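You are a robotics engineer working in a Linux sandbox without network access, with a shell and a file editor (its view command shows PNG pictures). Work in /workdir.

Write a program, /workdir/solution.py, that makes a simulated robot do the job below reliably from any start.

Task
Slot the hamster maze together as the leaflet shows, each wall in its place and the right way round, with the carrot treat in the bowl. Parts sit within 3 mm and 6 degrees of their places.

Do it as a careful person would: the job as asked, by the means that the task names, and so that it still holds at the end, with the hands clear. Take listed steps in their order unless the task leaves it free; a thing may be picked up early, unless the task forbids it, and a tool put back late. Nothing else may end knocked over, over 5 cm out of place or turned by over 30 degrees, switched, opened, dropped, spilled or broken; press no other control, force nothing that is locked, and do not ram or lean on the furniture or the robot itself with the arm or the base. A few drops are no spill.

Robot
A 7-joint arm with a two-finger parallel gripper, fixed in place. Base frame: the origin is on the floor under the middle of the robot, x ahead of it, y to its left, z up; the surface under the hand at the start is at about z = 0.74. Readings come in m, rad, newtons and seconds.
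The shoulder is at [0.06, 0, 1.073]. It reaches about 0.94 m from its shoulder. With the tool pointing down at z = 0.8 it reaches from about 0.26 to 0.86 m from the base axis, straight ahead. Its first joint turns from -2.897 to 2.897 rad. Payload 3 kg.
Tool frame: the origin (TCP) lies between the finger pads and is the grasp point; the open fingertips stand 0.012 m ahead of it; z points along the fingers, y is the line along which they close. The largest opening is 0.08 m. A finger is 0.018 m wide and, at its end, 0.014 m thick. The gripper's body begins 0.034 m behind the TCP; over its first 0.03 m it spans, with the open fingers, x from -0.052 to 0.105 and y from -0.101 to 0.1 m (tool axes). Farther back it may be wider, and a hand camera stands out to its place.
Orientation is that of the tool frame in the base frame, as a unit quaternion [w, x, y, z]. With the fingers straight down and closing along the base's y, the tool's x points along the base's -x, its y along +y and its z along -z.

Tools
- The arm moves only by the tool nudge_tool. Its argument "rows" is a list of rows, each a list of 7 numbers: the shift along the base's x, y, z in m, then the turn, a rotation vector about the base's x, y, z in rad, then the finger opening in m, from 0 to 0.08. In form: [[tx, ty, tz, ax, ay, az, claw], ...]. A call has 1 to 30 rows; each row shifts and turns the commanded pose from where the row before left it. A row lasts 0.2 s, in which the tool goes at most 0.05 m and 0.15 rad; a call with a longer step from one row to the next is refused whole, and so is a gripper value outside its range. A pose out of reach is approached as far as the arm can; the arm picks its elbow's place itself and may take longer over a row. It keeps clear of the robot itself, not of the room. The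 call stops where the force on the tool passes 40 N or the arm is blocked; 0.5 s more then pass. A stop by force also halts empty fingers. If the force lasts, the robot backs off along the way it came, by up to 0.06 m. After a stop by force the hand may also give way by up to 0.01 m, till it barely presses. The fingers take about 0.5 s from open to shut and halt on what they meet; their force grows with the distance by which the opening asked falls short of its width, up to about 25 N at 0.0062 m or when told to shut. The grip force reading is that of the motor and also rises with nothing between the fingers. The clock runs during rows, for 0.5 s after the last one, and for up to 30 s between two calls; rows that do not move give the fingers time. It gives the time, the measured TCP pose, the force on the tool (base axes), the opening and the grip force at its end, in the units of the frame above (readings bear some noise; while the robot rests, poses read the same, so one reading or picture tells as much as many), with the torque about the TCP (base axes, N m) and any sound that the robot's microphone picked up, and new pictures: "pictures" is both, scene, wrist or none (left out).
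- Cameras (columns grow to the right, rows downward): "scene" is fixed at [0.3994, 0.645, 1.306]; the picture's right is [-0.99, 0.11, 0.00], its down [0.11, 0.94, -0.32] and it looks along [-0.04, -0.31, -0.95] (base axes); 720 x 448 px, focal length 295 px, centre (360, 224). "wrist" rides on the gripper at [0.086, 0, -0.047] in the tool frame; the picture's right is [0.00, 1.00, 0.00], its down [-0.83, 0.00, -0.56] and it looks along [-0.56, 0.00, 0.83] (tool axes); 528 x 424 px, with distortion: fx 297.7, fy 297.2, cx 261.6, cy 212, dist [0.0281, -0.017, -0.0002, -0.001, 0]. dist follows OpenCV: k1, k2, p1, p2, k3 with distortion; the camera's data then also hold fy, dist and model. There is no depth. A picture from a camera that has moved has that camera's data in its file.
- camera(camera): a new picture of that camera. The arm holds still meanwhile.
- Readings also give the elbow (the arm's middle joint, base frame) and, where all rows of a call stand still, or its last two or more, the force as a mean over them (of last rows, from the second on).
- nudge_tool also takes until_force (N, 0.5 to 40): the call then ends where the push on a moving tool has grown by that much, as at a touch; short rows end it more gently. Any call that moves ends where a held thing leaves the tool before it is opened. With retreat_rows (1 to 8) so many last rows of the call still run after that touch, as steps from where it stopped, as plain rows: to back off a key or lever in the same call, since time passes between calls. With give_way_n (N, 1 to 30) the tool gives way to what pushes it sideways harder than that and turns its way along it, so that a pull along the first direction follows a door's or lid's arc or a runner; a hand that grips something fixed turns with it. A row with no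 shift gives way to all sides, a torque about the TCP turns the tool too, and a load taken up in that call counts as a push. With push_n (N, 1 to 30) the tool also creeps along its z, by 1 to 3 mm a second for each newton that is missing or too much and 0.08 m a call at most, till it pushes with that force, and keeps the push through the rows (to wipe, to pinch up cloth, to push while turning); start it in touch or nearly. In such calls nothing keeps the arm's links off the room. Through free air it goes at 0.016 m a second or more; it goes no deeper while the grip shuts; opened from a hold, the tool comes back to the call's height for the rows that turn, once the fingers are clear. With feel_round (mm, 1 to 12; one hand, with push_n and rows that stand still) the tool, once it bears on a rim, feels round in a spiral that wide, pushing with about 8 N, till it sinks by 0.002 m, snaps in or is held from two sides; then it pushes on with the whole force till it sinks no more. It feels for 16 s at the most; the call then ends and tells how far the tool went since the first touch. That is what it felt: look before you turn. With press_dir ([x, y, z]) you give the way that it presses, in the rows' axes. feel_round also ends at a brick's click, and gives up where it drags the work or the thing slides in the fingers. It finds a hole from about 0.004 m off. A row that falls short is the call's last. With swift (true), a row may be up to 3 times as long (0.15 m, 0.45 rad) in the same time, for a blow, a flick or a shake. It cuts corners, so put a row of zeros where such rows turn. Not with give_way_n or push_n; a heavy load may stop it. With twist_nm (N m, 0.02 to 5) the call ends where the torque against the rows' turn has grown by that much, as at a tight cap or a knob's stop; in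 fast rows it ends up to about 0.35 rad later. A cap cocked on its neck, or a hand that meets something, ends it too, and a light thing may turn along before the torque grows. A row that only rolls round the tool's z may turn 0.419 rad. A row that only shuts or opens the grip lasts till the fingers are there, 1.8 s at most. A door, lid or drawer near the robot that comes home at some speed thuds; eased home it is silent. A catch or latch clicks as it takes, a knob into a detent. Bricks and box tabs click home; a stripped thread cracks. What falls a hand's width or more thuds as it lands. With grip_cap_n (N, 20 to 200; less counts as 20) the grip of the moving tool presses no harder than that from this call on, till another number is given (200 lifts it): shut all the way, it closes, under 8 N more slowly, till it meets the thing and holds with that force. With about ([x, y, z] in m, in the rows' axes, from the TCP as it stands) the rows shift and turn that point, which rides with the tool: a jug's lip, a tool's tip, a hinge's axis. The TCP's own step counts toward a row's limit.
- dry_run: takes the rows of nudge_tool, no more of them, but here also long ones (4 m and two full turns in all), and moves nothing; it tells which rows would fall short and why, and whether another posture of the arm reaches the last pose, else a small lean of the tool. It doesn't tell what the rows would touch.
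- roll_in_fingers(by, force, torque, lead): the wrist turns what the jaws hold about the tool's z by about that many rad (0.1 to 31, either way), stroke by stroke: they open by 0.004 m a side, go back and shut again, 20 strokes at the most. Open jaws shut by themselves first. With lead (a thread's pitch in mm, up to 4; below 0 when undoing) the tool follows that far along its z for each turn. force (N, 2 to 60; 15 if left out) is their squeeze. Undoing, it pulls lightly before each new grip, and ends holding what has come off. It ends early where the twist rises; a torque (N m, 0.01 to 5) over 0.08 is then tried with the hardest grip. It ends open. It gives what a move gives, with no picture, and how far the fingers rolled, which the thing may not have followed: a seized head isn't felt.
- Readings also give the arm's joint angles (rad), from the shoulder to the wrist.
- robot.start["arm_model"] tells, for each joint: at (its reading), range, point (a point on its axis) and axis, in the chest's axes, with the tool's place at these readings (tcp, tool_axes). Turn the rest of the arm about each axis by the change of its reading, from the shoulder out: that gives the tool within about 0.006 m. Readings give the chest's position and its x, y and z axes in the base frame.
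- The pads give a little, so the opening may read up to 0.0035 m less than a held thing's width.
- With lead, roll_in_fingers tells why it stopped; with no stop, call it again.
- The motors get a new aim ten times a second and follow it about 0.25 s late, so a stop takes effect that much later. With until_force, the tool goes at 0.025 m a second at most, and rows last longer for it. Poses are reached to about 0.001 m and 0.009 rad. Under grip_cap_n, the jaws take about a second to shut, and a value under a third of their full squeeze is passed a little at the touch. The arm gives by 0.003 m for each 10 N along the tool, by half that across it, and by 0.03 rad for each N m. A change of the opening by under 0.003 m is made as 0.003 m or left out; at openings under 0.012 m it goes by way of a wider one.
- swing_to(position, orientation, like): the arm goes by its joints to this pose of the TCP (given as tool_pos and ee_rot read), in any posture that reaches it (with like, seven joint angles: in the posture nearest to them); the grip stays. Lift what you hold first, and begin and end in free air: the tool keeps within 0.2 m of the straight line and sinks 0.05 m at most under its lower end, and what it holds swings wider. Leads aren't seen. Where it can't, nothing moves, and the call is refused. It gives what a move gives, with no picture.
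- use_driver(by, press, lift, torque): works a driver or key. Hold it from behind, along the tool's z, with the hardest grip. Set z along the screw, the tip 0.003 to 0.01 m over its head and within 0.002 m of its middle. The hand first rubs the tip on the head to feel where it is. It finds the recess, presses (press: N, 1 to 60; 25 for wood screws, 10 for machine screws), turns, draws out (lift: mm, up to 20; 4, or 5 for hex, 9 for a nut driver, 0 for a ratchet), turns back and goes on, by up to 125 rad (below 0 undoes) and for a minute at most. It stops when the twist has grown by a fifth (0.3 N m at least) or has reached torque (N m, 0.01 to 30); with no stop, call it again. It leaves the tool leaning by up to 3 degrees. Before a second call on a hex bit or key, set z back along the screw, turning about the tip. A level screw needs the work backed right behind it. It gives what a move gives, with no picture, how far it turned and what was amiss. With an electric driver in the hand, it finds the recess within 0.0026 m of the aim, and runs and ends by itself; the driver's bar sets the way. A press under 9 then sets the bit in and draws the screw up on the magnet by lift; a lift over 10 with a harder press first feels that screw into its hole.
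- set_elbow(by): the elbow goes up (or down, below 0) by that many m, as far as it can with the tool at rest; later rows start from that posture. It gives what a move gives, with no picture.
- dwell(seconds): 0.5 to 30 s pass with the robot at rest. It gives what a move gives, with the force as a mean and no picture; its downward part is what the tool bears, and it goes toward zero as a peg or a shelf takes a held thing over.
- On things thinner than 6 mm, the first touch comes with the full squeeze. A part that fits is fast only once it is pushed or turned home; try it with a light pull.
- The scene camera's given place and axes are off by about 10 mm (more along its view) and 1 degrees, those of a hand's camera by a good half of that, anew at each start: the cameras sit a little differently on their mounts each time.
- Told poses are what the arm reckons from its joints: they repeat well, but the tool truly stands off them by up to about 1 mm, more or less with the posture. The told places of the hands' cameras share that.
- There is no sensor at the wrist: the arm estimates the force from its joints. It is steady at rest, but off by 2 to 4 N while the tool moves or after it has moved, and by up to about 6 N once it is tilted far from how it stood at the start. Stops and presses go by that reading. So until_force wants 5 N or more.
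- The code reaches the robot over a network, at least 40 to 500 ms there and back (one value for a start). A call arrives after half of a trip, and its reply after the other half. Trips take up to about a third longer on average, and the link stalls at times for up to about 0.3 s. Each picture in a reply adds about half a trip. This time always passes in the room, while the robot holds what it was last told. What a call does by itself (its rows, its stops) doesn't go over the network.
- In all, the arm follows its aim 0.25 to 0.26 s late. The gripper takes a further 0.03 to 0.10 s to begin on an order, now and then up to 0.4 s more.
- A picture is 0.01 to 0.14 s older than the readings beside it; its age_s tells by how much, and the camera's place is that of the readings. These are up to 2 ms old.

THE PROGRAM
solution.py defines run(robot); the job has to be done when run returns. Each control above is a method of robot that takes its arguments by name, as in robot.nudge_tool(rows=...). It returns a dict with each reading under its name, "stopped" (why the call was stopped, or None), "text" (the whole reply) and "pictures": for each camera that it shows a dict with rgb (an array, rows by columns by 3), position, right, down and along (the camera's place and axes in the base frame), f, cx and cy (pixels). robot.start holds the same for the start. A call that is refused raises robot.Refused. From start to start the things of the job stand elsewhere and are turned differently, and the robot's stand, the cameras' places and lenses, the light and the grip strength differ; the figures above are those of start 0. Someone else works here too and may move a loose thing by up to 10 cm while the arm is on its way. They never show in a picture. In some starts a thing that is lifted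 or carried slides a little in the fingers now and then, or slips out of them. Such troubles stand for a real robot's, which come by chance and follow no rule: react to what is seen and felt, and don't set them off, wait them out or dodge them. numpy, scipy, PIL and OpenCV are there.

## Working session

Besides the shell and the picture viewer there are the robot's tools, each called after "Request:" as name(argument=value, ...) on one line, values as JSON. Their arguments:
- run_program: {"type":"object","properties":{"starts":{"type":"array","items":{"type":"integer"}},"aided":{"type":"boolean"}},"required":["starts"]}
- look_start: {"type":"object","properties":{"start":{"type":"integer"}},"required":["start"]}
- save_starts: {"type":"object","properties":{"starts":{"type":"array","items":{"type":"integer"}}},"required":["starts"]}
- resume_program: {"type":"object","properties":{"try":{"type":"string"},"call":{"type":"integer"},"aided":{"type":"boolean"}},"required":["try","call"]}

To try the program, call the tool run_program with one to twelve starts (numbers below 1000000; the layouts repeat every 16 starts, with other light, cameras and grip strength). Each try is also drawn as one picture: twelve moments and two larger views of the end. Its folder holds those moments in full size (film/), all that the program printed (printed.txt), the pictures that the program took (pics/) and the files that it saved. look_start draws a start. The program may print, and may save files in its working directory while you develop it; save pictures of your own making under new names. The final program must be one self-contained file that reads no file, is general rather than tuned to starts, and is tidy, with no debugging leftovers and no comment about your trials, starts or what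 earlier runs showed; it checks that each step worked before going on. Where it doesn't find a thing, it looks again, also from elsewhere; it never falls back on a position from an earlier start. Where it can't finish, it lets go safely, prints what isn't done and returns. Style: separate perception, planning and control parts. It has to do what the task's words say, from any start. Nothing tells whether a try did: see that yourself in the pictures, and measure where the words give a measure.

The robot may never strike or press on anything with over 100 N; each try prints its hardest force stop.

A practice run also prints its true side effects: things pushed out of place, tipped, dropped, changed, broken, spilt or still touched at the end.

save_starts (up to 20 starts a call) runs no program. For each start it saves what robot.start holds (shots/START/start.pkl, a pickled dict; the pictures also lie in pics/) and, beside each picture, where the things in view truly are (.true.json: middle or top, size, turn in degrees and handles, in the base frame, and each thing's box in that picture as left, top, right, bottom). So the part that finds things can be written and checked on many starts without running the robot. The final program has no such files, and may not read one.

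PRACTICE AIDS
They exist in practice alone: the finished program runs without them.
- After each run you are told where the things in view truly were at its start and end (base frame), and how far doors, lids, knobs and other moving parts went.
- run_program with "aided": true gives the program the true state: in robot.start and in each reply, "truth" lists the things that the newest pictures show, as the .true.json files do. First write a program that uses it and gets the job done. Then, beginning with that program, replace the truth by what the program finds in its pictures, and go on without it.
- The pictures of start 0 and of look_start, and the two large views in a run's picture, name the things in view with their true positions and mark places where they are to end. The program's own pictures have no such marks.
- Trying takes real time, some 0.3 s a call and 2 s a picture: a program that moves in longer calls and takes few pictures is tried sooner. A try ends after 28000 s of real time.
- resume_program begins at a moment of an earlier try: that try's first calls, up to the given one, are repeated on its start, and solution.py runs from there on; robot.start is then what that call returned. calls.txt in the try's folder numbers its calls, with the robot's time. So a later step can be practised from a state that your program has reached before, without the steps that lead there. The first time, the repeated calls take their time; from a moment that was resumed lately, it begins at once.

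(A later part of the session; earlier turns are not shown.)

```bash
cd /workdir; cat src/10_base.py src/20_kit.py
```

```text
"""Slots the hamster maze together as its leaflet shows.

Parts of this file: the kit's geometry, perception, planning, control, and the job itself.
Lengths are in m. Poses are 4 x 4 matrices. The board frame has its origin in the middle of the
maze floor's top face, x along the grooves (toward the bowl's seat), y toward the leaflet, z up.
"""
from dataclasses import dataclass
from itertools import islice, pairwise, product
from typing import Callable

import cv2
import numpy as np
from scipy import ndimage
from scipy.optimize import least_squares, linear_sum_assignment
from scipy.spatial.transform import Rotation

MM = 0.001
DEG = np.pi / 180
EX, EY, EZ = np.eye(3)


class Trouble(Exception):
    """A step did not work."""


def pose(position=(0, 0, 0), rotvec=(0, 0, 0)):
    result = np.eye(4)
    result[:3, :3] = cv2.Rodrigues(np.asarray(rotvec, float))[0]
    result[:3, 3] = position
    return result


def inverse(frame):
    result = np.eye(4)
    result[:3, :3] = frame[:3, :3].T
    result[:3, 3] = -frame[:3, :3].T @ frame[:3, 3]
    return result


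def apply(frame, points):
    return np.asarray(points, float) @ frame[:3, :3].T + frame[:3, 3]


def shifted(frame, shift):
    return pose(shift) @ frame


def at_height(frame, z):
    return shifted(frame, EZ * (z - frame[2, 3]))


def turned(frame, rotvec, about):
    return pose(about, rotvec) @ pose(-np.asarray(about)) @ frame


def difference(to, start):
    """The shift and the rotation vector that lead from one pose to another."""
    return to[:3, 3] - start[:3, 3], Rotation.from_matrix(to[:3, :3] @ start[:3, :3].T).as_rotvec()


def unit(vectors):
    return vectors / np.maximum(np.linalg.norm(vectors, axis=-1, keepdims=True), 1e-12)


def axis_frame(origin, axis):
    """A frame with its z along the axis and its x level."""
    level = unit(np.cross(EZ, axis) + 1e-6 * EX)
    frame = pose(origin)
    frame[:3, :3] = np.array([level, np.cross(axis, level), axis]).T
    return frame


@dataclass
class Box:
    frame: np.ndarray
    half: np.ndarray

    @staticmethod
    def between(low, high, frame=np.eye(4)):
        low, high = np.asarray(low, float), np.asarray(high, float)
        return Box(frame @ pose((low + high) / 2), np.abs(high - low) / 2)

    def distance(self, points):
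        """Signed distance of the points from the box."""
        over = np.abs(apply(inverse(self.frame), points)) - self.half
        return np.linalg.norm(np.maximum(over, 0), axis=-1) + np.minimum(over.max(axis=-1), 0)

    def entered(self, eye, points):
        """At what share of its length each sight line from the eye through a point enters the box; infinite if it misses."""
        back = inverse(self.frame)
        eye = apply(back, eye)
        ray = apply(back, points) - eye + 1e-12
        a, b = (-self.half - eye) / ray, (self.half - eye) / ray
        enter, leave = np.minimum(a, b).max(axis=-1), np.maximum(a, b).min(axis=-1)
        return np.where((enter < leave) & (leave > 0), enter, np.inf)


# ----------------------------------------------------------------------------------------------
# The kit and the hand
# ----------------------------------------------------------------------------------------------

TABLE_HEIGHT, TABLE_EDGE_Y = 0.74, -0.24
TABLE_Z, BOARD_Z, SEAT_Z, RAIL_Z = -0.025, -0.016, -0.012, -0.002
FLOOR_HALF = (0.141, 0.121)
BOARD_LOW, BOARD_HIGH = (-0.440, -0.179), (0.400, 0.151)
GROOVE_Y = (-0.079, -0.019, 0.041, 0.101)
GROOVE_HALF = (0.1333, 0.0022)
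RAIL_SIDES = (0.0022, 0.0082)
BOWL_SEAT, BOWL_SEAT_RADIUS = (0.090, -0.049), 0.0153
POST_HOLES, POST_HOLE_RADIUS = {"green": (-0.126, -0.109), "red": (0.090, -0.109)}, 0.0042

MOUNT = np.array([[0, -0.8270, -0.5622, 0.0858],
                  [1, 0, 0, 0],
                  [0, -0.5622, 0.8270, -0.0478],
                  [0, 0, 0, 1]])
FINGERTIP, WIDE_OPEN = 0.012, 0.079


def finger_boxes(tool, gap, margin=0.0):
    """The fingers, which widen from their pads toward the hand."""
    boxes = []
    for side in (-1, 1):
        for outer, half_width, back, front in ((0.015, 0.009, -0.008, FINGERTIP), (0.021, 0.0105, -0.018, -0.008),
                                               (0.028, 0.0105, -0.045, -0.018)):
            boxes.append(Box.between((-half_width - margin, side * (gap / 2 - margin), back - margin),
                                     (half_width + margin, side * (gap / 2 + outer + margin), front + margin), tool))
    return boxes


THICKNESS, DOOR_HALF = 0.004, 0.02
BOWL_RADIUS, BOWL_BORE, BOWL_FOOT, BOWL_HEIGHT = 0.017, 0.0138, 0.015, 0.027
CARROT_SIDE = 0.015
POST_HEIGHT, POST_RADIUS, POST_HEAD_RADIUS, POST_HEAD_SPAN = 0.121, 0.004, 0.008, (0.100, 0.112)
POST_HEAD_Z, POST_NECK_Z = np.mean(POST_HEAD_SPAN), 0.0897

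# Each paint as the logarithms of red to green and of blue to green.
PAINTS = {"blue": (-0.74, 0.51), "green": (-0.72, -0.67), "brown": (0.29, -0.66), "yellow": (0.35, -2.1),
          "white": (0.07, -0.13), "pink": (0.5, 0.02), "red": (1.6, -0.3)}
SHAFT_HUE = (0.4, -0.65)


@dataclass(frozen=True)
class WallShape:
    """A wall's own frame: origin in the middle of its lower edge, x along it, z up."""
    half: float
    height: float
    slots: tuple
    slot_span: tuple
    bays: tuple
    door_height: float
    rail_half: float


LONG = WallShape(0.133, 0.082, (-0.12, -0.06, 0.0, 0.06, 0.12), (0.042, 0.082), (-0.09, -0.03, 0.03, 0.09), 0.050, 0.125)
CROSS = WallShape(0.103, 0.070, (-0.09, -0.03, 0.03, 0.09), (0.0, 0.030), (-0.06, 0.0, 0.06), 0.038, 0.100)
RACKS = {LONG: [pose((-0.303, y, BOARD_Z)) for y in (-0.039, 0.011, 0.061, 0.111)],
         CROSS: [pose((x, 0.016, BOARD_Z), 90 * DEG * EZ) for x in (0.185, 0.230, 0.275, 0.320, 0.365)]}
POST_STANDS = [pose((x, -0.109, BOARD_Z)) for x in (-0.360, -0.300)]


class Part:
    """A loose part. All its poses are in the board frame.

    `home` is where it belongs and `entry` how far it travels down into that place. `frame` is where it was last
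    seen, or None while it is lost, and `rest` the place in a rack or stand that it came from. `middle` is a point
    in its own frame. Fingers that hold it are at most about `width` and at least `least_gap` apart.
    """

    entry = -SEAT_Z

    def __init__(self, name, home):
        self.name, self.home = name, home
        self.frame = self.rest = None


class Bowl(Part):
    width, least_gap, middle = 2 * BOWL_RADIUS, 0.017, EZ * BOWL_HEIGHT / 2

    def boxes(self, frame):
        return [Box.between((-BOWL_FOOT, -BOWL_FOOT, 0), (BOWL_FOOT, BOWL_FOOT, BOWL_HEIGHT),
                            frame @ pose(rotvec=turn * EZ)) for turn in (0, 45 * DEG)]


class Carrot(Part):
    width, least_gap, middle, entry = CARROT_SIDE, 0.0075, np.zeros(3), 0.006

    def boxes(self, frame):
        return [Box(frame, np.full(3, CARROT_SIDE / 2))]


class Post(Part):
    width, least_gap, middle = 2 * POST_HEAD_RADIUS, 0.004, EZ * POST_HEIGHT / 2

    def __init__(self, colour):
        super().__init__(f"{colour} post", pose((*POST_HOLES[colour], SEAT_Z)))
        self.colour = colour

    def boxes(self, frame):
        neck = POST_HEAD_SPAN[0]
        return [Box.between((-r, -r, low), (r, r, high), frame)
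                for r, low, high in ((POST_RADIUS, 0, neck), (POST_HEAD_RADIUS, neck, POST_HEIGHT))]


class Wall(Part):
    width, least_gap = THICKNESS, 0.002

    def __init__(self, colour, shape, line, doors=()):
        """`line` counts the grooves from the posts' side, or the long walls' slots from the left."""
        home = (pose((0, GROOVE_Y[line], SEAT_Z)) if shape is LONG else
                pose((LONG.slots[line], np.mean(GROOVE_Y), 0), 90 * DEG * EZ))
        super().__init__(f"{colour} {'long' if shape is LONG else 'cross'} wall", home)
        self.colour, self.shape, self.middle = colour, shape, EZ * shape.height / 2
        self.entry = -SEAT_Z if shape is LONG else SEAT_Z + LONG.height
        self.doors = np.array([bay in doors for bay in range(len(shape.bays))])
        self.symmetric = np.array_equal(self.doors, self.doors[::-1])

    def boxes(self, frame):
        return [wall_box(self.shape, frame)]


def wall_box(shape, frame, margin=0.0):
    return Box.between((-shape.half - margin, -THICKNESS / 2 - margin, 0),
                       (shape.half + margin, THICKNESS / 2 + margin, shape.height + margin), frame)


def leaflet_parts():
    """The parts in the order of the leaflet's steps 2 to 7."""
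    return [Bowl("bowl", pose((*BOWL_SEAT, SEAT_Z))), Carrot("carrot", pose((*BOWL_SEAT, SEAT_Z + BOWL_HEIGHT + 0.002))),
            Wall("blue", LONG, 2, (0, 2)), Wall("brown", LONG, 3),
            Wall("green", LONG, 0, (0,)), Wall("yellow", LONG, 1, (1, 3)),
            Wall("white", CROSS, 2, (0, 2)), Wall("red", CROSS, 1, (0, 1, 2)), Wall("brown", CROSS, 0),
            Wall("brown", CROSS, 4), Wall("pink", CROSS, 3, (1, 2)),
            Post("red"), Post("green")]


def fixed_boxes():
    """The table, the board, the maze floor, the racks' rails and the posts' stands."""
    boxes = [Box.between((-0.7, TABLE_EDGE_Y, -0.1), (0.7, 0.5, TABLE_Z)),
             Box.between((*BOARD_LOW, -0.1), (*BOARD_HIGH, BOARD_Z)),
             Box.between((-FLOOR_HALF[0], -FLOOR_HALF[1], -0.1), (*FLOOR_HALF, 0))]
    boxes += [Box.between((-shape.rail_half, -RAIL_SIDES[1], 0), (shape.rail_half, RAIL_SIDES[1], RAIL_Z - BOARD_Z), frame)
              for shape, frames in RACKS.items() for frame in frames]
    return boxes + [Box.between((-0.010, -0.010, 0), (0.010, 0.010, RAIL_Z - BOARD_Z), frame) for frame in POST_STANDS]


def ground_level(point):
    if np.all(np.abs(point[:2]) < FLOOR_HALF):
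        return 0.0
    return BOARD_Z if np.all((point[:2] > BOARD_LOW) & (point[:2] < BOARD_HIGH)) else TABLE_Z


def on_table(point):
    return abs(point[0]) < 0.6 and TABLE_EDGE_Y - 0.02 < point[1] < 0.25


def tilt(frame):
    return np.arccos(np.clip(frame[2, 2], -1, 1))
```

```bash
cd /workdir; cat src/50_plan.py
```

```text
# ----------------------------------------------------------------------------------------------
# Planning
# ----------------------------------------------------------------------------------------------

def tool_down(position, yaw=0.0, lean=0.0):
    """Fingers down, closing along x with the camera toward -y; then leant (camera lower) and turned about z."""
    down = np.array([[0, -1, 0, 0], [-1, 0, 0, 0], [0, 0, -1, 0], [0, 0, 0, 1.0]])
    return pose(position, yaw * EZ) @ pose(rotvec=lean * EX) @ down


def camera_at(position, yaw=0.0, lean=0.0):
    return tool_down(position, yaw, lean) @ pose(-MOUNT[:3, 3])


def yaw_of(tool):
    return np.arctan2(-tool[1, 1], -tool[0, 1])


def viewpoint(target, distance, yaw=0.0, lean=0.0, swing=0.0):
    """The tool pose that shows the target from a distance, clear of the fingers; `swing` takes it round to one side."""
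    tool = tool_down(target, yaw, lean) @ pose(-MOUNT[:3, 3] - distance * np.array([-0.45, 0, 0.89]))
    return turned(tool, swing * pose(rotvec=yaw * EZ)[:3, 1], target)


class Reach:
    """The arm's kinematics with the elbow straight up, for poses in the board frame."""

    MARGINS = np.array([0.1, 0.1, 0.1, 0.12, 0.2, 0.15, 0.15])
    LEAST_BEND, NEAREST, MIDDLE = 0.7, 0.26, 0.5

    def __init__(self, start):
        model = start["arm_model"]
        self.chest = pose(start["chest position"])
        self.points, self.axes, self.at = (np.array(model[key], float) for key in ("point", "axis", "at"))
        self.axes = unit(self.axes)
        self.tool = pose(model["tcp"], Rotation.from_matrix(np.array(model["tool_axes"]).T).as_rotvec())
        self.low, self.high = np.array(model["range"]).T + [self.MARGINS, -self.MARGINS]
        self.low[3] = self.LEAST_BEND
        self.board = np.eye(4)

    def forward(self, joints):
        """The tool's pose in the chest's frame, and its Jacobian."""
        frame, points, axes = np.eye(4), [], []
        for point, axis, angle in zip(self.points, self.axes, joints - self.at):
            points.append(apply(frame, point))
            axes.append(frame[:3, :3] @ axis)
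            step = pose(rotvec=angle * axis)
            step[:3, 3] = point - step[:3, :3] @ point
            frame = frame @ step
        frame = frame @ self.tool
        return frame, np.hstack([np.cross(axes, frame[:3, 3] - np.array(points)), axes]).T

    def bearing(self, target):
        position = (inverse(self.chest) @ self.board @ target)[:3, 3] - self.points[0]
        return np.arctan2(position[1], position[0])

    def roll(self, target):
        """About where the last joint stands for this pose."""
        closing = (self.board @ target)[:3, 1]
        middle = (self.low[6] + self.high[6]) / 2
        return (self.bearing(target) + np.arctan2(closing[0], closing[1]) - middle + np.pi) % (2 * np.pi) - np.pi + middle

    def joints(self, target):
        """Joint angles that reach the pose with room to spare, or None."""
        goal = inverse(self.chest) @ self.board @ target
        if np.linalg.norm(goal[:2, 3]) < self.NEAREST:
            return None
        joints = np.clip([self.bearing(target), 0.4, 0, 1.8, 0, 0.9, self.roll(target)], self.low, self.high)
        for _ in range(25):
            frame, jacobian = self.forward(joints)
            error = np.concatenate(difference(goal, frame))
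            if np.abs(error).max() < 5e-4:
                return joints
            jacobian[:, 2] = 0
            step = jacobian.T @ np.linalg.solve(jacobian @ jacobian.T + 1e-4 * np.eye(6), error)
            joints = np.clip(joints + step / max(1, np.abs(step).max() / 0.4), self.low, self.high)
        return None

    def easy(self, target):
        """The pose, moved toward the middle of the arm's range as far as needed to be easily reached, or None."""
        shoulder = apply(inverse(self.board) @ self.chest, self.points[0])
        outward = (target[:3, 3] - shoulder) * (1, 1, 0)
        way = unit(outward) * np.sign(self.MIDDLE - np.linalg.norm(outward))
        for distance in np.arange(0, 0.16, 0.015):
            joints = self.joints(shifted(target, distance * way))
            if joints is not None and joints[3] > 1.0:
                return shifted(target, distance * way)
        return None

    def route(self, start, goal, step=np.inf):
        """Poses from start to goal, at most about `step` apart, that turn the wrist the way which its last joint allows."""
        turn = (self.bearing(goal) - self.roll(goal)) - (self.bearing(start) - self.roll(start))
        shift, rest = difference(goal, turned(start, turn * EZ, start[:3, 3]))
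        rest = pose(rotvec=-turn * EZ)[:3, :3] @ rest
        here = start[:3, 3]
        count = 1 + int(max(abs(turn) / 2.0, (np.linalg.norm(shift) + 0.13 * abs(turn)) / step))
        return [shifted(turned(turned(start, k * rest, here), k * turn * EZ, here), k * shift)
                for k in np.arange(1, count + 1) / count]


def box_points(box, spacing):
    axes = [np.linspace(-half, half, max(int(np.ceil(2 * half / spacing)), 1) + 1) for half in box.half]
    points = np.stack(np.meshgrid(*axes), axis=-1).reshape(-1, 3)
    return apply(box.frame, points[np.any(np.abs(points) > box.half - 1e-9, axis=1)])


HAND_POINTS = np.vstack([box_points(Box.between(low, high), 0.008) for low, high in (
    ((-0.020, -0.101, -0.110), (0.020, 0.101, -0.034)),
    ((-0.052, -0.030, -0.110), (0.035, 0.030, -0.044)),
    ((0.065, -0.022, -0.110), (0.125, 0.022, -0.058)),
    ((0.082, -0.008, -0.058), (0.090, 0.008, -0.046)),
    ((-0.050, -0.050, -0.200), (0.050, 0.050, -0.110)))])
LEAFLET_ROOM = Box.between((-0.25, 0.225, -0.1), (0.35, 0.5, 0.26))
STEEPEST_LEAN = 68 * DEG


def room_for_hand(tool, opening, obstacles, rises=(0.0, 0.02, 0.04, 0.07)):
    """The least gap between the hand and the obstacles as it comes straight down to a pose; below 0 if too tight."""
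    fingers = np.vstack([box_points(box, 0.004) for box in finger_boxes(tool, opening)])
    body = apply(tool, HAND_POINTS)
    room = np.inf
    for box in obstacles + [LEAFLET_ROOM]:
        if box.distance(tool[:3, 3]) < 0.25:
            for rise in rises:
                room = min(room, box.distance(body + rise * EZ).min() - 0.006,
                           box.distance(fingers + rise * EZ).min() - 0.0015)
                if room < 0:
                    return room
    return room


def travel_height(way, opening, load, obstacles):
    """How high the TCP has to be along a way for the hand and its load (boxes in the tool frame) to pass over everything."""
    cell, corner = 0.004, np.array([-0.9, -0.9])
    skyline = np.full((450, 450), TABLE_Z, np.float32)
    for corners in sorted((box_points(box, np.inf) for box in obstacles), key=lambda corners: corners[:, 2].max()):
        cv2.fillConvexPoly(skyline, cv2.convexHull(np.int32((corners[:, :2] - corner) / cell)), float(corners[:, 2].max()))
    skyline = ndimage.maximum_filter(skyline, 9)
    points = np.vstack([HAND_POINTS] + [box_points(box, 0.015) for box in finger_boxes(np.eye(4), opening)]
                       + [box_points(box, 0.015) for box in load])
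    height = 0.0
    for tool in way:
        x, y, z = apply(tool, points).T
        rows, columns = np.clip(np.int32(([y, x] - corner[:, None]) / cell), 0, len(skyline) - 1)
        height = max(height, np.max(skyline[rows, columns] - z) + tool[2, 3] + 0.015)
    return height


def holds(part):
    """Ways to hold a part, as (cost, the tool's pose in the part's frame)."""
    found = []
    if isinstance(part, Wall):
        for yaw, along, lean, depth in product((90, -90), (0, 5, -5, 10, -10, 30, -30, 40, -40, 50, -50, 60, -60),
                                               (0, 10, 20, 30), (20, 11)):
            hold = tool_down((along * MM, 0, part.shape.height - depth * MM), yaw * DEG, lean * DEG)
            if wall_box(part.shape, np.eye(4)).distance(apply(hold, HAND_POINTS)).min() > 0.008:
                found.append((abs(along) / 30 + lean / 8 + (20 - depth) / 8, hold))
    elif isinstance(part, Post):
        found += [(0, tool_down(POST_NECK_Z * EZ, yaw * DEG)) for yaw in range(0, 360, 15)]
        for yaw, lean, back in product(range(0, 360, 30), np.array([0, 20, -20, 45, -45, 55, -55, 65, -65, 88, -88]), (0, 8.5, 10)):
            if lean or not back:
                grip = (0, -np.sign(lean) * back * MM, POST_HEAD_Z - 0.004 * (abs(lean) < 30))
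                found.append((2 + abs(lean) / 60 + back / 10, pose(rotvec=yaw * DEG * EZ) @ tool_down(grip, 0, lean * DEG)))
    else:
        bowl = isinstance(part, Bowl)
        fingertip = BOWL_HEIGHT - 0.0125 if bowl else CARROT_SIDE / 2 - 0.007
        yaws = ([(yaw, 0) for yaw in range(0, 360, 15)] if bowl else
                [(yaw + skew, abs(skew) / 15) for yaw in range(0, 360, 90) for skew in (0, 7, -7, 18, -18)])
        for lean in np.array([0, 15, -15, 23, -23, 32, -32, 45, -45]) * DEG:
            z = fingertip + 0.012 * np.cos(lean) + 0.009 * abs(np.sin(lean))
            for yaw, cost in yaws:
                hold = pose(rotvec=yaw * DEG * EZ) @ tool_down((0, -0.008 * np.sin(lean), z), 0, lean)
                found.append((cost + abs(lean) / (25 * DEG), hold))
    return found


def homes(part, floor):
    """The poses in which a part is at home."""
    if isinstance(part, Wall):
        turns = (0, 180) if part.symmetric else (0,)
    else:
        turns = range(0, 360, 90 if isinstance(part, Carrot) else 15)
    return [floor @ part.home @ pose(rotvec=turn * DEG * EZ) for turn in turns]


def nearest_home(part, floor):
    return min(homes(part, floor), key=lambda home: np.linalg.norm(difference(home, part.frame)[1]))


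def at_home(part, floor):
    home = nearest_home(part, floor)
    shift = apply(part.frame, part.middle) - apply(home, part.middle)
    if isinstance(part, Wall):
        return above_home(part, floor) and shift[2] < 0.0022 and abs(part.frame[2, 0]) < DEG
    return np.linalg.norm(shift) < 0.002 and tilt(part.frame) < 5 * DEG


def above_home(part, floor):
    """Whether a wall or a post has entered its place, though it may lean or not be right down."""
    feet = np.outer((-1, 1), part.shape.half * EX) if isinstance(part, Wall) else np.zeros((1, 3))
    offsets = apply(inverse(nearest_home(part, floor)) @ part.frame, feet) - feet
    return np.abs(offsets[:, :2]).max() < 0.004 and offsets[:, 2].max() < part.entry - 0.001 and tilt(part.frame) < 10 * DEG


def slot_at(frame):
    """The rack slot that a wall at this pose stands in, turned the wall's way, or None."""
    for slot, turn in product(RACKS[LONG] + RACKS[CROSS], (0, np.pi)):
        slot = slot @ pose(rotvec=turn * EZ)
        (along, across, up), (roll, pitch, yaw) = difference(inverse(slot) @ frame, np.eye(4))
        if abs(along) < 0.06 and max(abs(across), abs(up)) < 0.003 and abs(roll) < 8 * DEG and max(abs(pitch), abs(yaw)) < DEG:
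            return slot
    return None


def free_slots(wall, obstacles):
    """The poses in which a wall can be stood in its rack."""
    slots = [slot @ pose(rotvec=turn * EZ) for slot in RACKS[wall.shape] for turn in (0, np.pi)]
    return [slot for slot in slots
            if all(box.distance(box_points(wall_box(wall.shape, slot), 0.01)).min() > 0.008 for box in obstacles)]


def open_width(part):
    return part.width + (0.020 if isinstance(part, Wall) else 0.016)


def way_out(part):
    """The first shift of a part that has been gripped. A leaning post may reach through a doorway and is drawn out lengthwise."""
    return 0.09 * part.frame[:3, 2] if isinstance(part, Post) and 15 * DEG < tilt(part.frame) < 70 * DEG else 0.015 * EZ


def strain(tool, opening, obstacles, reach):
    """What it costs to be tight for room or at arm's length; infinite where the hand can't get to."""
    room = room_for_hand(tool, opening, obstacles) if -tool[2, 2] > np.cos(STEEPEST_LEAN) else -1
    postures = [reach.joints(shifted(tool, rise * EZ)) for rise in (0, 0.13)] if room >= 0 else [None]
    if any(joints is None for joints in postures):
        return np.inf
    return 0.5 * max(0.0, 1 - room / 0.005) + 10 * max(0.0, 0.95 - postures[0][3])


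def awkward(tool, reach):
    """What it costs to have the wrist turned far, or the tool leaning."""
    return 0.25 * (reach.roll(tool) + 0.8) ** 2 + np.arccos(-np.clip(tool[2, 2], -1, 1)) / (60 * DEG) + 3 * abs(tool[2, 1])


def plan_carry(part, candidates, goals, obstacles, reach):
    """The best hold with which the part can be taken and set at one of the goals: (hold, goal) or None."""
    best_cost, best = np.inf, None
    for cost, hold in sorted(((cost + awkward(part.frame @ hold, reach), hold) for cost, hold in candidates),
                             key=lambda item: item[0]):
        if cost >= best_cost:
            break
        cost += strain(part.frame @ hold, open_width(part), obstacles, reach)
        for goal in sorted(goals, key=lambda goal: awkward(goal @ hold, reach)):
            total = cost + 0.3 * awkward(goal @ hold, reach)
            if total >= best_cost:
                break
            total += strain(goal @ hold, part.width + 0.009, obstacles, reach)
            if total < best_cost:
                best_cost, best = total, (hold, as_held(part, goal, hold))
    return best


def face_hold(x, z, angle, yaw):
    """The tool on a wall's faces at a point of it, turned by an angle from above toward its +x end."""
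    return pose((x, 0, z), angle * EY) @ tool_down(np.zeros(3), yaw)


def plan_prying(wall, obstacles, reach):
    """How to raise an edge of a lying wall on the lower finger of the open tool, until the jaws can shut on its faces.

    The finger slopes by `ramp` at first and by `slope` at last, and `catch` of it gets under the edge.
    Returns the tool's poses and the hold that results, or None.
    """
    def way(share, slope):
        raised = max(slope - lying - np.arcsin(0.5 * WIDE_OPEN / span), 0)
        contact = apply(turned(np.eye(4), share * raised * axis, edge + span * inward), edge)
        tool = turned(flat, (ramp + share * (slope - ramp) - lying) * axis, edge)
        return shifted(tool, contact - edge + (0.004 + 0.008 * share) * ahead)

    def feasible(tool, rises=(0.0,)):
        return room_for_hand(tool, WIDE_OPEN, obstacles, rises) >= 0 and reach.joints(tool) is not None

    shape, up = wall.shape, wall.frame[:3, 1] * np.sign(wall.frame[2, 1])
    edges = [(abs(x) / 0.1, x, shape.height, 0.0, shape.height) for x in shape.bays]
    edges += [(1 + abs(z) / 20, side * shape.half, shape.height / 2 + z * MM, side * 90 * DEG, 2 * shape.half)
              for side, z in product((-1, 1), range(-21, 22, 7))]
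    candidates = product(edges, (90 * DEG, -90 * DEG), np.array([0, 15, -15, 30, -30]) * DEG,
                         np.array([55, 62, 70]) * DEG, np.array([20, 15, 11, 8, 6, 4]) * MM)
    for (_, x, z, angle, span), yaw, lean, ramp, catch in sorted(
            candidates, key=lambda c: c[0][0] + abs(c[2]) / (15 * DEG) + c[3] / (10 * DEG) + 0.016 / c[4]):
        hold = face_hold(x, z, angle + lean, yaw) @ pose((catch - FINGERTIP) * EZ)
        inward = (wall.frame @ face_hold(x, z, angle, yaw))[:3, 2]
        edge, axis = apply(wall.frame, (x, 0, z)) - up * THICKNESS / 2, np.cross(up, inward)
        lying, ahead = np.arcsin(-inward[2]), unit(inward * (1, 1, 0))
        flat = shifted(wall.frame @ hold, up * (WIDE_OPEN - THICKNESS) / 2)
        beside = shifted(way(0, ramp), -(0.009 + catch * np.cos(ramp)) * ahead)
        if lying < ramp and feasible(way(0, ramp)) and feasible(beside, (0.0, 0.02, 0.04, 0.07)):
            for slope in np.arange(20 * DEG, ramp + 6 * DEG, 10 * DEG):
                tools = [way(share, slope) for share in np.linspace(0, 1, 7)]
                if slope > lying and all(map(feasible, tools[::-1])) and feasible(shifted(tools[-1], 0.12 * EZ)):
                    return [beside] + tools, hold
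    return None


def plan_regrip(wall, hold, obstacles, reach):
    """Where a wall that is held by one end can be stood on the other, for the loosened fingers to move to its top edge.

    Returns the wall's pose there and the holds on the way, or None.
    """
    shape, side, yaw = wall.shape, np.sign(hold[0, 3]), -np.sign(hold[1, 1]) * 90 * DEG
    x = side * (shape.half - 0.014)
    way = [hold, face_hold(x, hold[2, 3], side * 90 * DEG, yaw), face_hold(x, shape.height - 0.014, side * 40 * DEG, yaw)]
    standing = pose((0, -0.135, BOARD_Z + shape.half), -side * 90 * DEG * EY) @ pose(-wall.middle)
    places = [shifted(turned(standing, turn * DEG * EZ, apply(standing, wall.middle)), along * EX)
              for along in (-0.215, 0.215, 0.3) for turn in range(0, 360, 30)]
    for place in sorted(places, key=lambda place: sum(awkward(place @ hold, reach) for hold in way)):
        card = box_points(wall_box(shape, place), 0.01)
        if distance_from(obstacles, card[card[:, 2] > BOARD_Z + 0.008]).min() > 0.008 and \
                all(strain(place @ hold, open_width(wall), obstacles, reach) < np.inf for hold in way):
            return place, way
    return None


def plan_tipping(bowl, obstacles, reach):
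    """A hold and a goal that turn a bowl which is not upright far enough for it to fall onto its next side."""
    candidates = [(back / 10, shifted(tool_down(bowl.middle, yaw, lean * DEG), back * MM * bowl.frame[2, :3]))
                  for yaw, lean, back in product((0, np.pi), range(-180, 180, 5), (3, 8))]
    middle = apply(bowl.frame, bowl.middle)
    goal = shifted(turned(bowl.frame, -60 * DEG * bowl.frame[:3, 0], middle), 0.006 * EZ)
    return plan_carry(bowl, candidates, [goal], obstacles, reach)


def slides(part, obstacles):
    """The ways in which a part can be slid, as lists of poses, those that end most in the open first.

    A lying post swings about its tip, and never over a step, from which it would roll away; other parts go straight.
    """
    def room(frame):
        return min(box.distance(apply(frame, body)).min() for box in standing + [LEAFLET_ROOM])

    if isinstance(part, Post):
        ways = [[turned(part.frame, side * turn * DEG * EZ, part.frame[:3, 3]) for turn in range(0, 100, 10)] for side in (-1, 1)]
    else:
        ways = [[shifted(part.frame, length * MM * way) for length in range(0, 160, 10)] for way in Outline.circle(0 * EZ, 1, 24).points]
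    box = part.boxes(np.eye(4))[-1]
    body, start, found = box_points(box, 0.01), (part.frame @ box.frame)[:3, 3], []
    standing = [box for box in obstacles if box_points(box, np.inf)[:, 2].max() > apply(part.frame, body)[:, 2].min() + 0.005]
    for way in ways:
        for count, frame in enumerate(way[1:], 2):
            end = apply(frame, body).mean(axis=0)
            if room(frame) < min(room(part.frame), 0.003) - MM or end[1] < min(start[1], TABLE_EDGE_Y + 0.04):
                break
            drop = ground_level(start) - ground_level(end + 0.02 * unit(end - start))
            if drop and isinstance(part, Post):
                break
            found.append((0.3 * np.linalg.norm(end - start) + abs(drop) - min(room(frame), 0.07), way[:count]))
    return [way for _, way in sorted(found, key=lambda item: item[0]) if len(way) > 2]


def plan_rakes(part, post, obstacles, reach):
    """Ways to slide a small part with a post's tip, in it or behind it: (hold, the post's poses, where the part ends)."""
    inside = isinstance(part, Bowl) and tilt(part.frame) < 20 * DEG
    contacts, radius = (np.outer((0.09, 0.07), EZ), POST_RADIUS) if isinstance(part, Post) else ([part.middle], 0.6 * part.width)
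    upright = [(cost, hold) for cost, hold in holds(post) if cost == 0]
    for way, contact in product(slides(part, obstacles), contacts):
        points = np.array([apply(frame, contact) for frame in way])
        back = np.full(len(way), POST_RADIUS - BOWL_BORE if inside else POST_RADIUS + radius)
        back[0] = 0 if inside else back[0] + 0.0025
        tips = points - back[:, None] * unit(np.gradient(points, axis=0)) - min(radius / 2, 0.006) * EZ
        if min(box.distance(tips + POST_RADIUS * EZ).min() for box in obstacles) > POST_RADIUS + 0.0007:
            plan = plan_carry(post, upright, [pose(tips[0], turn * DEG * EZ) for turn in range(0, 360, 30)], obstacles, reach)
            if plan:
                yield plan[0], [shifted(plan[1], tip - tips[0]) for tip in tips], way[-1]


def plan_drags(part, obstacles, reach):
    """Ways to slide a part under one fingertip of the wide open tool: (the tool's pose, the shift)."""
    def feasible(tool):
        return strain(tool, WIDE_OPEN, obstacles, reach) < np.inf

    point = apply(part.frame, part.middle) + EZ * part.width / 2
    tools = [tool_down(point, yaw * DEG, lean * DEG) @ pose(rotvec=-side * roll * DEG * EX)
             @ pose((0, side * (WIDE_OPEN / 2 + 0.007), -FINGERTIP))
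             for yaw, lean, roll, side in product(range(0, 360, 10), (0, 12, -12), (0, 5), (-1, 1))]
    tools = list(islice(filter(feasible, sorted(tools, key=lambda tool: awkward(tool, reach))), 12))
    for way in slides(part, obstacles)[:60]:
        shift = way[-1][:3, 3] - way[0][:3, 3]
        for tool in tools:
            if all(feasible(shifted(tool, share * shift)) for share in (1, 0.5, 0.25, 0.75)):
                yield tool, shift
                break


def resting_places(post, obstacles):
    """Free places on the board where a post can be laid down."""
    places = [axis_frame((x, y, BOARD_Z + 0.006), unit(way + 0.04 * EZ)) @ pose(-post.middle)
              for x, y in ((-0.215, -0.115), (0.215, -0.135), (0.3, -0.135)) for way in Outline.circle(0 * EZ, 1, 12).points]
    axis = np.linspace(0, POST_HEIGHT, 12)[:, None] * EZ
    return [place for place in places if all(ground_level(point) == BOARD_Z for point in apply(place, axis))
            and all(box.distance(apply(place, axis) + 0.008 * EZ).min() > 0.01 for box in obstacles)]
```

```bash
cd /workdir; cat src/60_arm.py; sed -n 1,280p src/70_job.py
```

```text
# ----------------------------------------------------------------------------------------------
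# Control
# ----------------------------------------------------------------------------------------------

class Arm:
    """Moves the tool. Poses and forces are in `frame`: the base frame at first, later the board's."""

    GIVE = 0.0004

    def __init__(self, robot):
        self.robot, self.reply = robot, robot.start
        self.frame = np.eye(4)
        self.commanded = tool_pose(self.reply)
        self.opening = min(self.reply["finger_gap"], 0.08)

    @property
    def tool(self):
        return inverse(self.frame) @ tool_pose(self.reply)

    @property
    def aim(self):
        return inverse(self.frame) @ self.commanded

    @property
    def force(self):
        return self.frame[:3, :3].T @ self.reply.get("mean force", self.reply["contact_force"])

    @property
    def gap(self):
        return self.reply["finger_gap"]

    @property
    def joints(self):
        return np.array(self.reply["joint angles"])

    def move(self, *poses, pace=0.04, turn=0.14, rest=1, **options):
        """Goes straight through the poses at up to `pace` m a row. Returns why it was stopped, or None."""
        rows = []
        for target in poses:
            shift, rotvec = difference(self.frame @ target, self.commanded)
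            count = max(1, int(np.ceil(max(np.linalg.norm(shift) / pace, np.linalg.norm(rotvec) / turn))))
            shares = np.r_[0.5, np.ones(count - 1), 0.5] / count if count > 1 else [1.0]
            rows += [[*(share * shift), *(share * rotvec), self.opening] for share in shares]
            self.commanded = self.frame @ target
        rows = np.array(rows + [[0] * 6 + [self.opening]] * rest, float)
        for part in np.array_split(rows, -(-len(rows) // 30)):
            self.reply = self.robot.nudge_tool(rows=part.tolist(), **options)
            stopped = self.reply["stopped"] or ("out of reach" if "out of reach" in self.reply["text"] else None)
            if stopped:
                self.commanded = tool_pose(self.reply)
                if "left the tool" in stopped:
                    raise Trouble("it slipped out of the fingers")
                return stopped
        return None

    def lower(self, z, force=6.0, pace=0.005):
        """Goes straight down to a height, or until the tool meets something. Returns whether it met something."""
        return bool(self.move(at_height(self.aim, z), pace=pace, until_force=force))

    def rub(self, poses, force):
        """Goes through the poses while it presses down with a steady force."""
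        self.move(*poses, push_n=force, press_dir=[0, 0, -1], rest=2)
        self.commanded = shifted(tool_pose(self.reply), -force * self.GIVE * EZ)

    def press(self, force):
        self.rub([self.aim] * 8, force)

    def grip(self, opening, **options):
        self.opening = opening
        self.move(rest=1, **options)

    def settle(self):
        """In free air: brings the elbow back up if it has wandered to one side, and the tool to its aim if it has drifted."""
        if abs(self.joints[2]) > 0.7:
            self.reply = self.robot.set_elbow(by=0.2)
        aim, (shift, turn) = self.aim, difference(self.aim, self.tool)
        if np.linalg.norm(shift) > 0.0015 or np.linalg.norm(turn) > 0.7 * DEG:
            self.commanded = tool_pose(self.reply)
            self.move(aim, rest=2)

    def look(self, camera="wrist"):
        return Picture(self.robot.camera(camera=camera)["pictures"][camera], self.gap)


# ----------------------------------------------------------------------------------------------
# The job
# ----------------------------------------------------------------------------------------------

FLOOR_VIEWS = [viewpoint((0, -0.02, 0), 0.30, 0, -10 * DEG), viewpoint((0.11, -0.04, 0), 0.27, 0, -25 * DEG),
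               viewpoint((-0.11, -0.04, 0), 0.27, 0, -25 * DEG), viewpoint((0, -0.02, 0), 0.22, 90 * DEG),
               viewpoint((0, -0.02, 0), 0.22, -45 * DEG)]
RACK_VIEWS = {LONG: camera_at((-0.303, -0.09, 0.235)), CROSS: camera_at((0.14, 0.0, 0.195), -90 * DEG)}
OVERVIEWS = {shape: [viewpoint((x, 0.01, 0), 0.40, 0, lean * DEG, swing * DEG) for lean, swing in ((-3, 16), (-22, -16))]
             for shape, x in ((LONG, -0.15), (CROSS, 0.13))}
SEARCH_PLACES = np.array([(x, y, BOARD_Z) for y in (-0.15, 0.05) for x in (-0.22, 0.17, 0.0, -0.42, 0.38)])
ATTEMPTS = 12
SEATED = 0.0025


class Job:
    def __init__(self, robot):
        self.start = robot.start
        self.arm, self.reach = Arm(robot), Reach(robot.start)
        self.parts, self.done = leaflet_parts(), []
        self.survey = self.held = self.before = None
        self.latest = {}
        for kind, frames in ((self.walls(LONG), RACKS[LONG]), (self.walls(CROSS), RACKS[CROSS]), (self.posts(), POST_STANDS)):
            for part, frame in zip(kind, frames):
                part.frame = frame

    def walls(self, shape):
        return [part for part in self.parts if isinstance(part, Wall) and part.shape is shape]

    def posts(self):
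        return [part for part in self.parts if isinstance(part, Post)]

    def others(self, *parts):
        return [box for other in self.parts if other not in parts and other.frame is not None
                for box in other.boxes(other.frame)]

    def alike(self, post):
        return [wall_box(wall.shape, wall.frame, 0.002) for wall in self.walls(LONG) + self.walls(CROSS) if wall.colour == post.colour]

    def obstacles(self, part=None):
        return fixed_boxes() + self.others(part)

    # Getting about

    def travel(self, goal):
        """Goes up, across and down to a pose, over everything on the board.

        A post would roll off the table if it fell near the edge, so it is carried over the middle of the board.
        """
        arm, part = self.arm, self.held and self.held.part
        corners = [arm.aim, goal]
        if isinstance(part, Post) and abs(goal[0, 3] - arm.aim[0, 3]) > 0.05:
            inner = [shifted(tool, max(-0.01 - tool[1, 3], 0) * EY) for tool in corners]
            corners[1:1] = [tool for tool in inner if self.reach.joints(at_height(tool, 0.22)) is not None]
        way = [tool for leg in pairwise(corners) for tool in self.reach.route(*leg, 0.015)]
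        load = [box for sag in (0, self.held.sag) for box in part.boxes(shifted(self.held.in_hand, sag * EZ))] if part else []
        height = travel_height([arm.aim] + way, arm.opening, load, self.obstacles(part))
        corners = [at_height(tool, max(height, tool[2, 3])) for tool in corners]
        stopped = arm.move(corners[0], *(tool for leg in pairwise(corners) for tool in self.reach.route(*leg)), goal, rest=2)
        if stopped:
            raise Trouble(f"the arm was stopped on its way ({stopped})")
        arm.settle()

    def go_to_look(self, tools):
        """Goes to the first of these poses that can be reached, or near it."""
        for tool in tools:
            tool = self.reach.easy(tool)
            if tool is not None:
                return self.travel(at_height(tool, max(tool[2, 3], travel_height([tool], self.arm.opening, [], self.obstacles()))))
        raise Trouble("a place to look from is out of reach")

    def look(self, part=None):
        return self.survey.sighted(self.survey.view(self.arm.look(), self.others(part)))

    def look_at(self, point, distance, yaw, part=None, swing=0.0):
        """A view of a point, with the wrist near a given yaw, from where nothing known is in the way if that can be."""
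        tools = [viewpoint(point, distance, yaw + turn * DEG, lean * DEG, swing)
                 for lean in (0, -24) for turn in (0, 30, -30, 60, -60, 90, -90)]
        around = point + 0.01 * np.array([EX, -EX, EY, -EY])
        self.go_to_look(sorted(tools, key=lambda tool: hidden(self.others(part), tool @ MOUNT, around).sum()))
        return self.look(part)

    def look_twice(self, part, distance):
        point, yaw = apply(part.frame, part.middle), yaw_of(self.arm.aim)
        return [self.look_at(point, distance, yaw, part, swing * DEG) for swing in (-20, 20)]

    def overview(self, wall):
        """Two views of a wall's rack and of the maze, each time from the same places."""
        views = []
        for tool in OVERVIEWS[wall.shape]:
            self.go_to_look([tool])
            views.append(self.survey.view(self.arm.look(), self.others(wall)))
        self.latest = {wall.shape: views}
        move = self.survey.follow_floor(views)
        for part in self.done:
            part.frame = move @ part.frame
        return [self.survey.sighted(view) for view in views]

    # Finding things

    def set_board(self, board):
        self.arm.frame = self.reach.board = board

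    def find_maze_floor(self):
        arm = self.arm
        self.set_board(find_board([Picture(self.start["pictures"][name], arm.gap) for name in ("scene", "wrist")], arm.tool))
        pictures = []
        for tool in FLOOR_VIEWS:
            self.go_to_look([tool, FLOOR_VIEWS[0]])
            pictures.append(arm.look())
            if len(pictures) == 1:
                board, likeness = match_floor(pictures[0], arm.frame)
                self.set_board(board)
        self.survey = Survey(pictures, arm.frame, self.others())
        self.set_board(self.survey.board)

    def read_rack(self, shape):
        """Tells which wall stands where in a rack, and which way round."""
        self.go_to_look([RACK_VIEWS[shape]])
        view = self.look()
        walls, slots = self.walls(shape), RACKS[shape]
        colours = np.array([wall_colour(view, shape, slot) for slot in slots])
        misfit = np.linalg.norm(np.array([PAINTS[wall.colour] for wall in walls])[:, None] - colours, axis=2)
        for wall, k in zip(walls, linear_sum_assignment(misfit)[1]):
            wall.frame = slots[k]
        for wall in walls:
            view.blockers = self.others(wall) + finger_boxes(view.tool, view.picture.gap, 0.001)
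            frame, share = place_in_slot([view], shape, wall.frame)
            wall.frame = right_way_round(wall, view, frame)

    def read_stands(self):
        """Tells which post is in which stand."""
        self.go_to_look([viewpoint(np.mean([stand[:3, 3] for stand in POST_STANDS], axis=0) + 0.066 * EZ, 0.22)])
        view = self.look()
        redness = [hues(view.colours(apply(stand, POST_HEAD_Z * EZ))[0])[0] for stand in POST_STANDS]
        for post in self.posts():
            post.frame = POST_STANDS[(np.argmax if post.colour == "red" else np.argmin)(redness)]

    def find_small(self, part, near):
        """Looks for the bowl, the carrot or a post, first near a point and then all over the board."""
        locate = {Bowl: locate_bowl, Carrot: locate_carrot, Post: locate_post}[type(part)]
        for place in sorted(SEARCH_PLACES, key=lambda place: np.linalg.norm(place - near)):
            views = []
            for swing in (-12, 12) if isinstance(part, Post) else (0,):
                self.go_to_look([viewpoint(place, 0.3 + 0.04 * isinstance(part, Post), swing=swing * DEG)])
                views.append(self.look(part))
            for spot in (head_spots(part, self.alike(part), *views) if isinstance(part, Post) else ground_spots(part, *views))[:3]:
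                close = [self.look_at(spot, 0.18, 30 * DEG, part, swing * DEG) for swing in (-15, 15)]
                frame, share = locate(part, views + close, spot)
                if share > 0.4:
                    return frame
        return None

    def read_slot(self, wall, slot):
        """The pose of a wall that stands in a rack slot."""
        self.go_to_look([RACK_VIEWS[wall.shape]])
        return place_in_slot([self.look(wall)] + self.overview(wall), wall.shape, slot)[0]

    def find_wall(self, wall):
        """Looks for a wall where it came from, and then wherever its paint newly shows."""
        views = self.overview(wall)
        if still_there(wall, views, self.before):
            return self.read_slot(wall, slot_at(wall.rest))
        rough = search_wall(wall, views, self.before)
        for yaw in (30, -60):
            views += [self.look_at(apply(rough, wall.middle), 0.27, yaw * DEG, wall, swing * DEG) for swing in (-22, 22)]
            frame, share = locate_wall(wall, views, rough)
            if share > 0.42:
                return frame
        return None

    def find(self, part):
        """Finds a part again, beginning where it was last seen."""
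        last, part.frame = part.frame, None
        near = SEARCH_PLACES[int(isinstance(part, Carrot))] if last is None else apply(last, part.middle)
        part.frame = self.find_wall(part) if isinstance(part, Wall) else self.find_small(part, near)
        if part.frame is None:
            raise Trouble(f"the {part.name} was not found")

    def check(self, part):
        """Looks whether a part is where it was left, and notes its pose. Returns whether it is."""
        if isinstance(part, Carrot):
            bowl = self.parts[0]
            return carrot_in_bowl(part, self.look_at(part.frame[:3, 3], 0.16, yaw_of(self.arm.aim), part), bowl.frame)
        views = self.overview(part) if isinstance(part, Wall) else self.look_twice(part, 0.17)
        frame, share = confirm(part, views, part.frame)
        if share > 0.3:
            part.frame = frame
        return share > 0.3

    # Moving a part

    def clasp(self, part):
        self.arm.grip(0.0)
        if not part.least_gap < self.arm.gap < 1.5 * part.width:
            raise Trouble(f"the {part.name} is not in the fingers")

    def take(self, part, hold):
        arm, self.latest = self.arm, {}
        arm.opening = open_width(part)
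        self.travel(shifted(part.frame @ hold, 0.042 * (part.frame[:3, 2] if isinstance(part, Wall) else EZ)))
        if not isinstance(part, Wall):
            view = self.survey.view(arm.look(), self.others(part))
            if view.shows(box_points(part.boxes(part.frame)[-1], 0.005)).mean() > 0.8:
                frame, share = fit_pose(cues_of(part, [view]), [part.frame], (0.001, 0.001, 0.0003, 0, 0, 0), part.middle)
                if share < 0.3:
                    raise Trouble(f"the {part.name} is no longer where it was")
                part.frame = frame
                arm.move(shifted(frame @ hold, 0.030 * EZ), rest=0)
        if arm.move(part.frame @ hold, pace=0.01, until_force=6):
            raise Trouble(f"the fingers met something at the {part.name}")
        self.clasp(part)
        if not isinstance(part, Wall):
            part.rest = as_held(part, part.frame, hold)
        self.held = follow(part, self.survey.view(arm.look(), []))
        arm.move(shifted(arm.aim, way_out(part)), pace=0.008, rest=0)

    def sight_load(self):
        """Where the held part is now."""
        part = self.held.part
        if self.arm.gap < part.least_gap:
            raise Trouble("it slipped out of the fingers")
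        view = self.survey.view(self.arm.look(), self.others(part))
        if not self.held.measure(view):
            raise Trouble("it slid in the fingers")
        frame = view.tool @ self.held.in_hand
        view.blockers += part.boxes(frame)
        over_floor = ground_level(frame[:3, 3]) == 0
        part.frame = self.survey.sighted(view, floor=over_floor, rails=not over_floor).tool @ self.held.in_hand
        return part.frame

    def bring(self, target, rounds):
        """Moves the held part to a pose, by sight."""
        arm = self.arm
        for _ in range(rounds):
            frame = self.sight_load()
            shift, turn = difference(target, frame)
            if np.abs(shift[:2]).max() < 0.0003 and np.abs(turn).max() < 0.15 * DEG and abs(shift[2]) < 0.002:
                break
            if arm.move(shifted(turned(arm.aim, turn, frame[:3, 3]), shift), pace=0.015, rest=2, until_force=12):
                raise Trouble("it met something on its way")

    def work_in(self, goal, along, across):
        """Rubs the held part to and fro under a light push so that it drops in."""
        tool, yaw = self.arm.aim, 0.3 * across / 0.1 * isinstance(self.held.part, Wall)
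        steps = [(0, across, 0), (along, 0, yaw), (0, -across, 0), (-along, 0, -yaw), (0, across / 2, 0), (0, 0, 0)]
        self.arm.rub([shifted(turned(tool, turn * EZ, goal[:3, 3]), goal[:3, :2] @ (x, y)) for x, y, turn in steps], 5.0)

    def rises(self, goal):
        """How far each lower corner of the held part is above its place."""
        part = self.held.part
        if isinstance(part, Wall):
            return apply(inverse(goal) @ self.sight_load(), np.outer((-1, 1), part.shape.half * EX))[:, 2]
        return np.full(2, (self.arm.tool @ self.held.in_hand)[2, 3] - goal[2, 3])

    def sink(self, goal, entry):
        """Pushes the held part down into its place for as long as it makes headway. Returns its corners' rises."""
        arm, part = self.arm, self.held.part
        force, rises = 9.0 if isinstance(part, Wall) else 6.0, np.full(2, np.inf)
        for tries_left in (3, 2, 1, 0):
            seated = (goal @ inverse(self.held.in_hand))[2, 3]
            if arm.aim[2, 3] < seated + 0.025 or not arm.lower(seated + 0.008, force):
                arm.lower(seated - 0.005, force, pace=0.002)
            before, rises = rises, self.rises(goal)
            caught_on_end = entry < 0.02 and np.ptp(rises) > 0.004
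            stuck = rises.sum() > before.sum() - 0.002 and not caught_on_end
            if rises.max() < SEATED or isinstance(part, Post) or stuck or not tries_left:
                break
            if caught_on_end:
                arm.move(shifted(arm.aim, apply(goal, (0.0012 * np.sign(rises[0] - rises[1]), 0, 0.004)) - goal[:3, 3]), rest=2)
            elif rises.max() < min(entry - 0.004, 0.025):
                self.work_in(goal, 0.0005, 0.0005)
            else:
                self.work_in(goal, 0.0012, 0.0015)
        return rises

    def seat(self, goal, entry):
        """Sets the held part, from above, into a place that it enters by `entry`. Returns the pose it has got to.

        A wall that sticks deep in the other walls' slits is left there, as drawing it out would lift them too.
```

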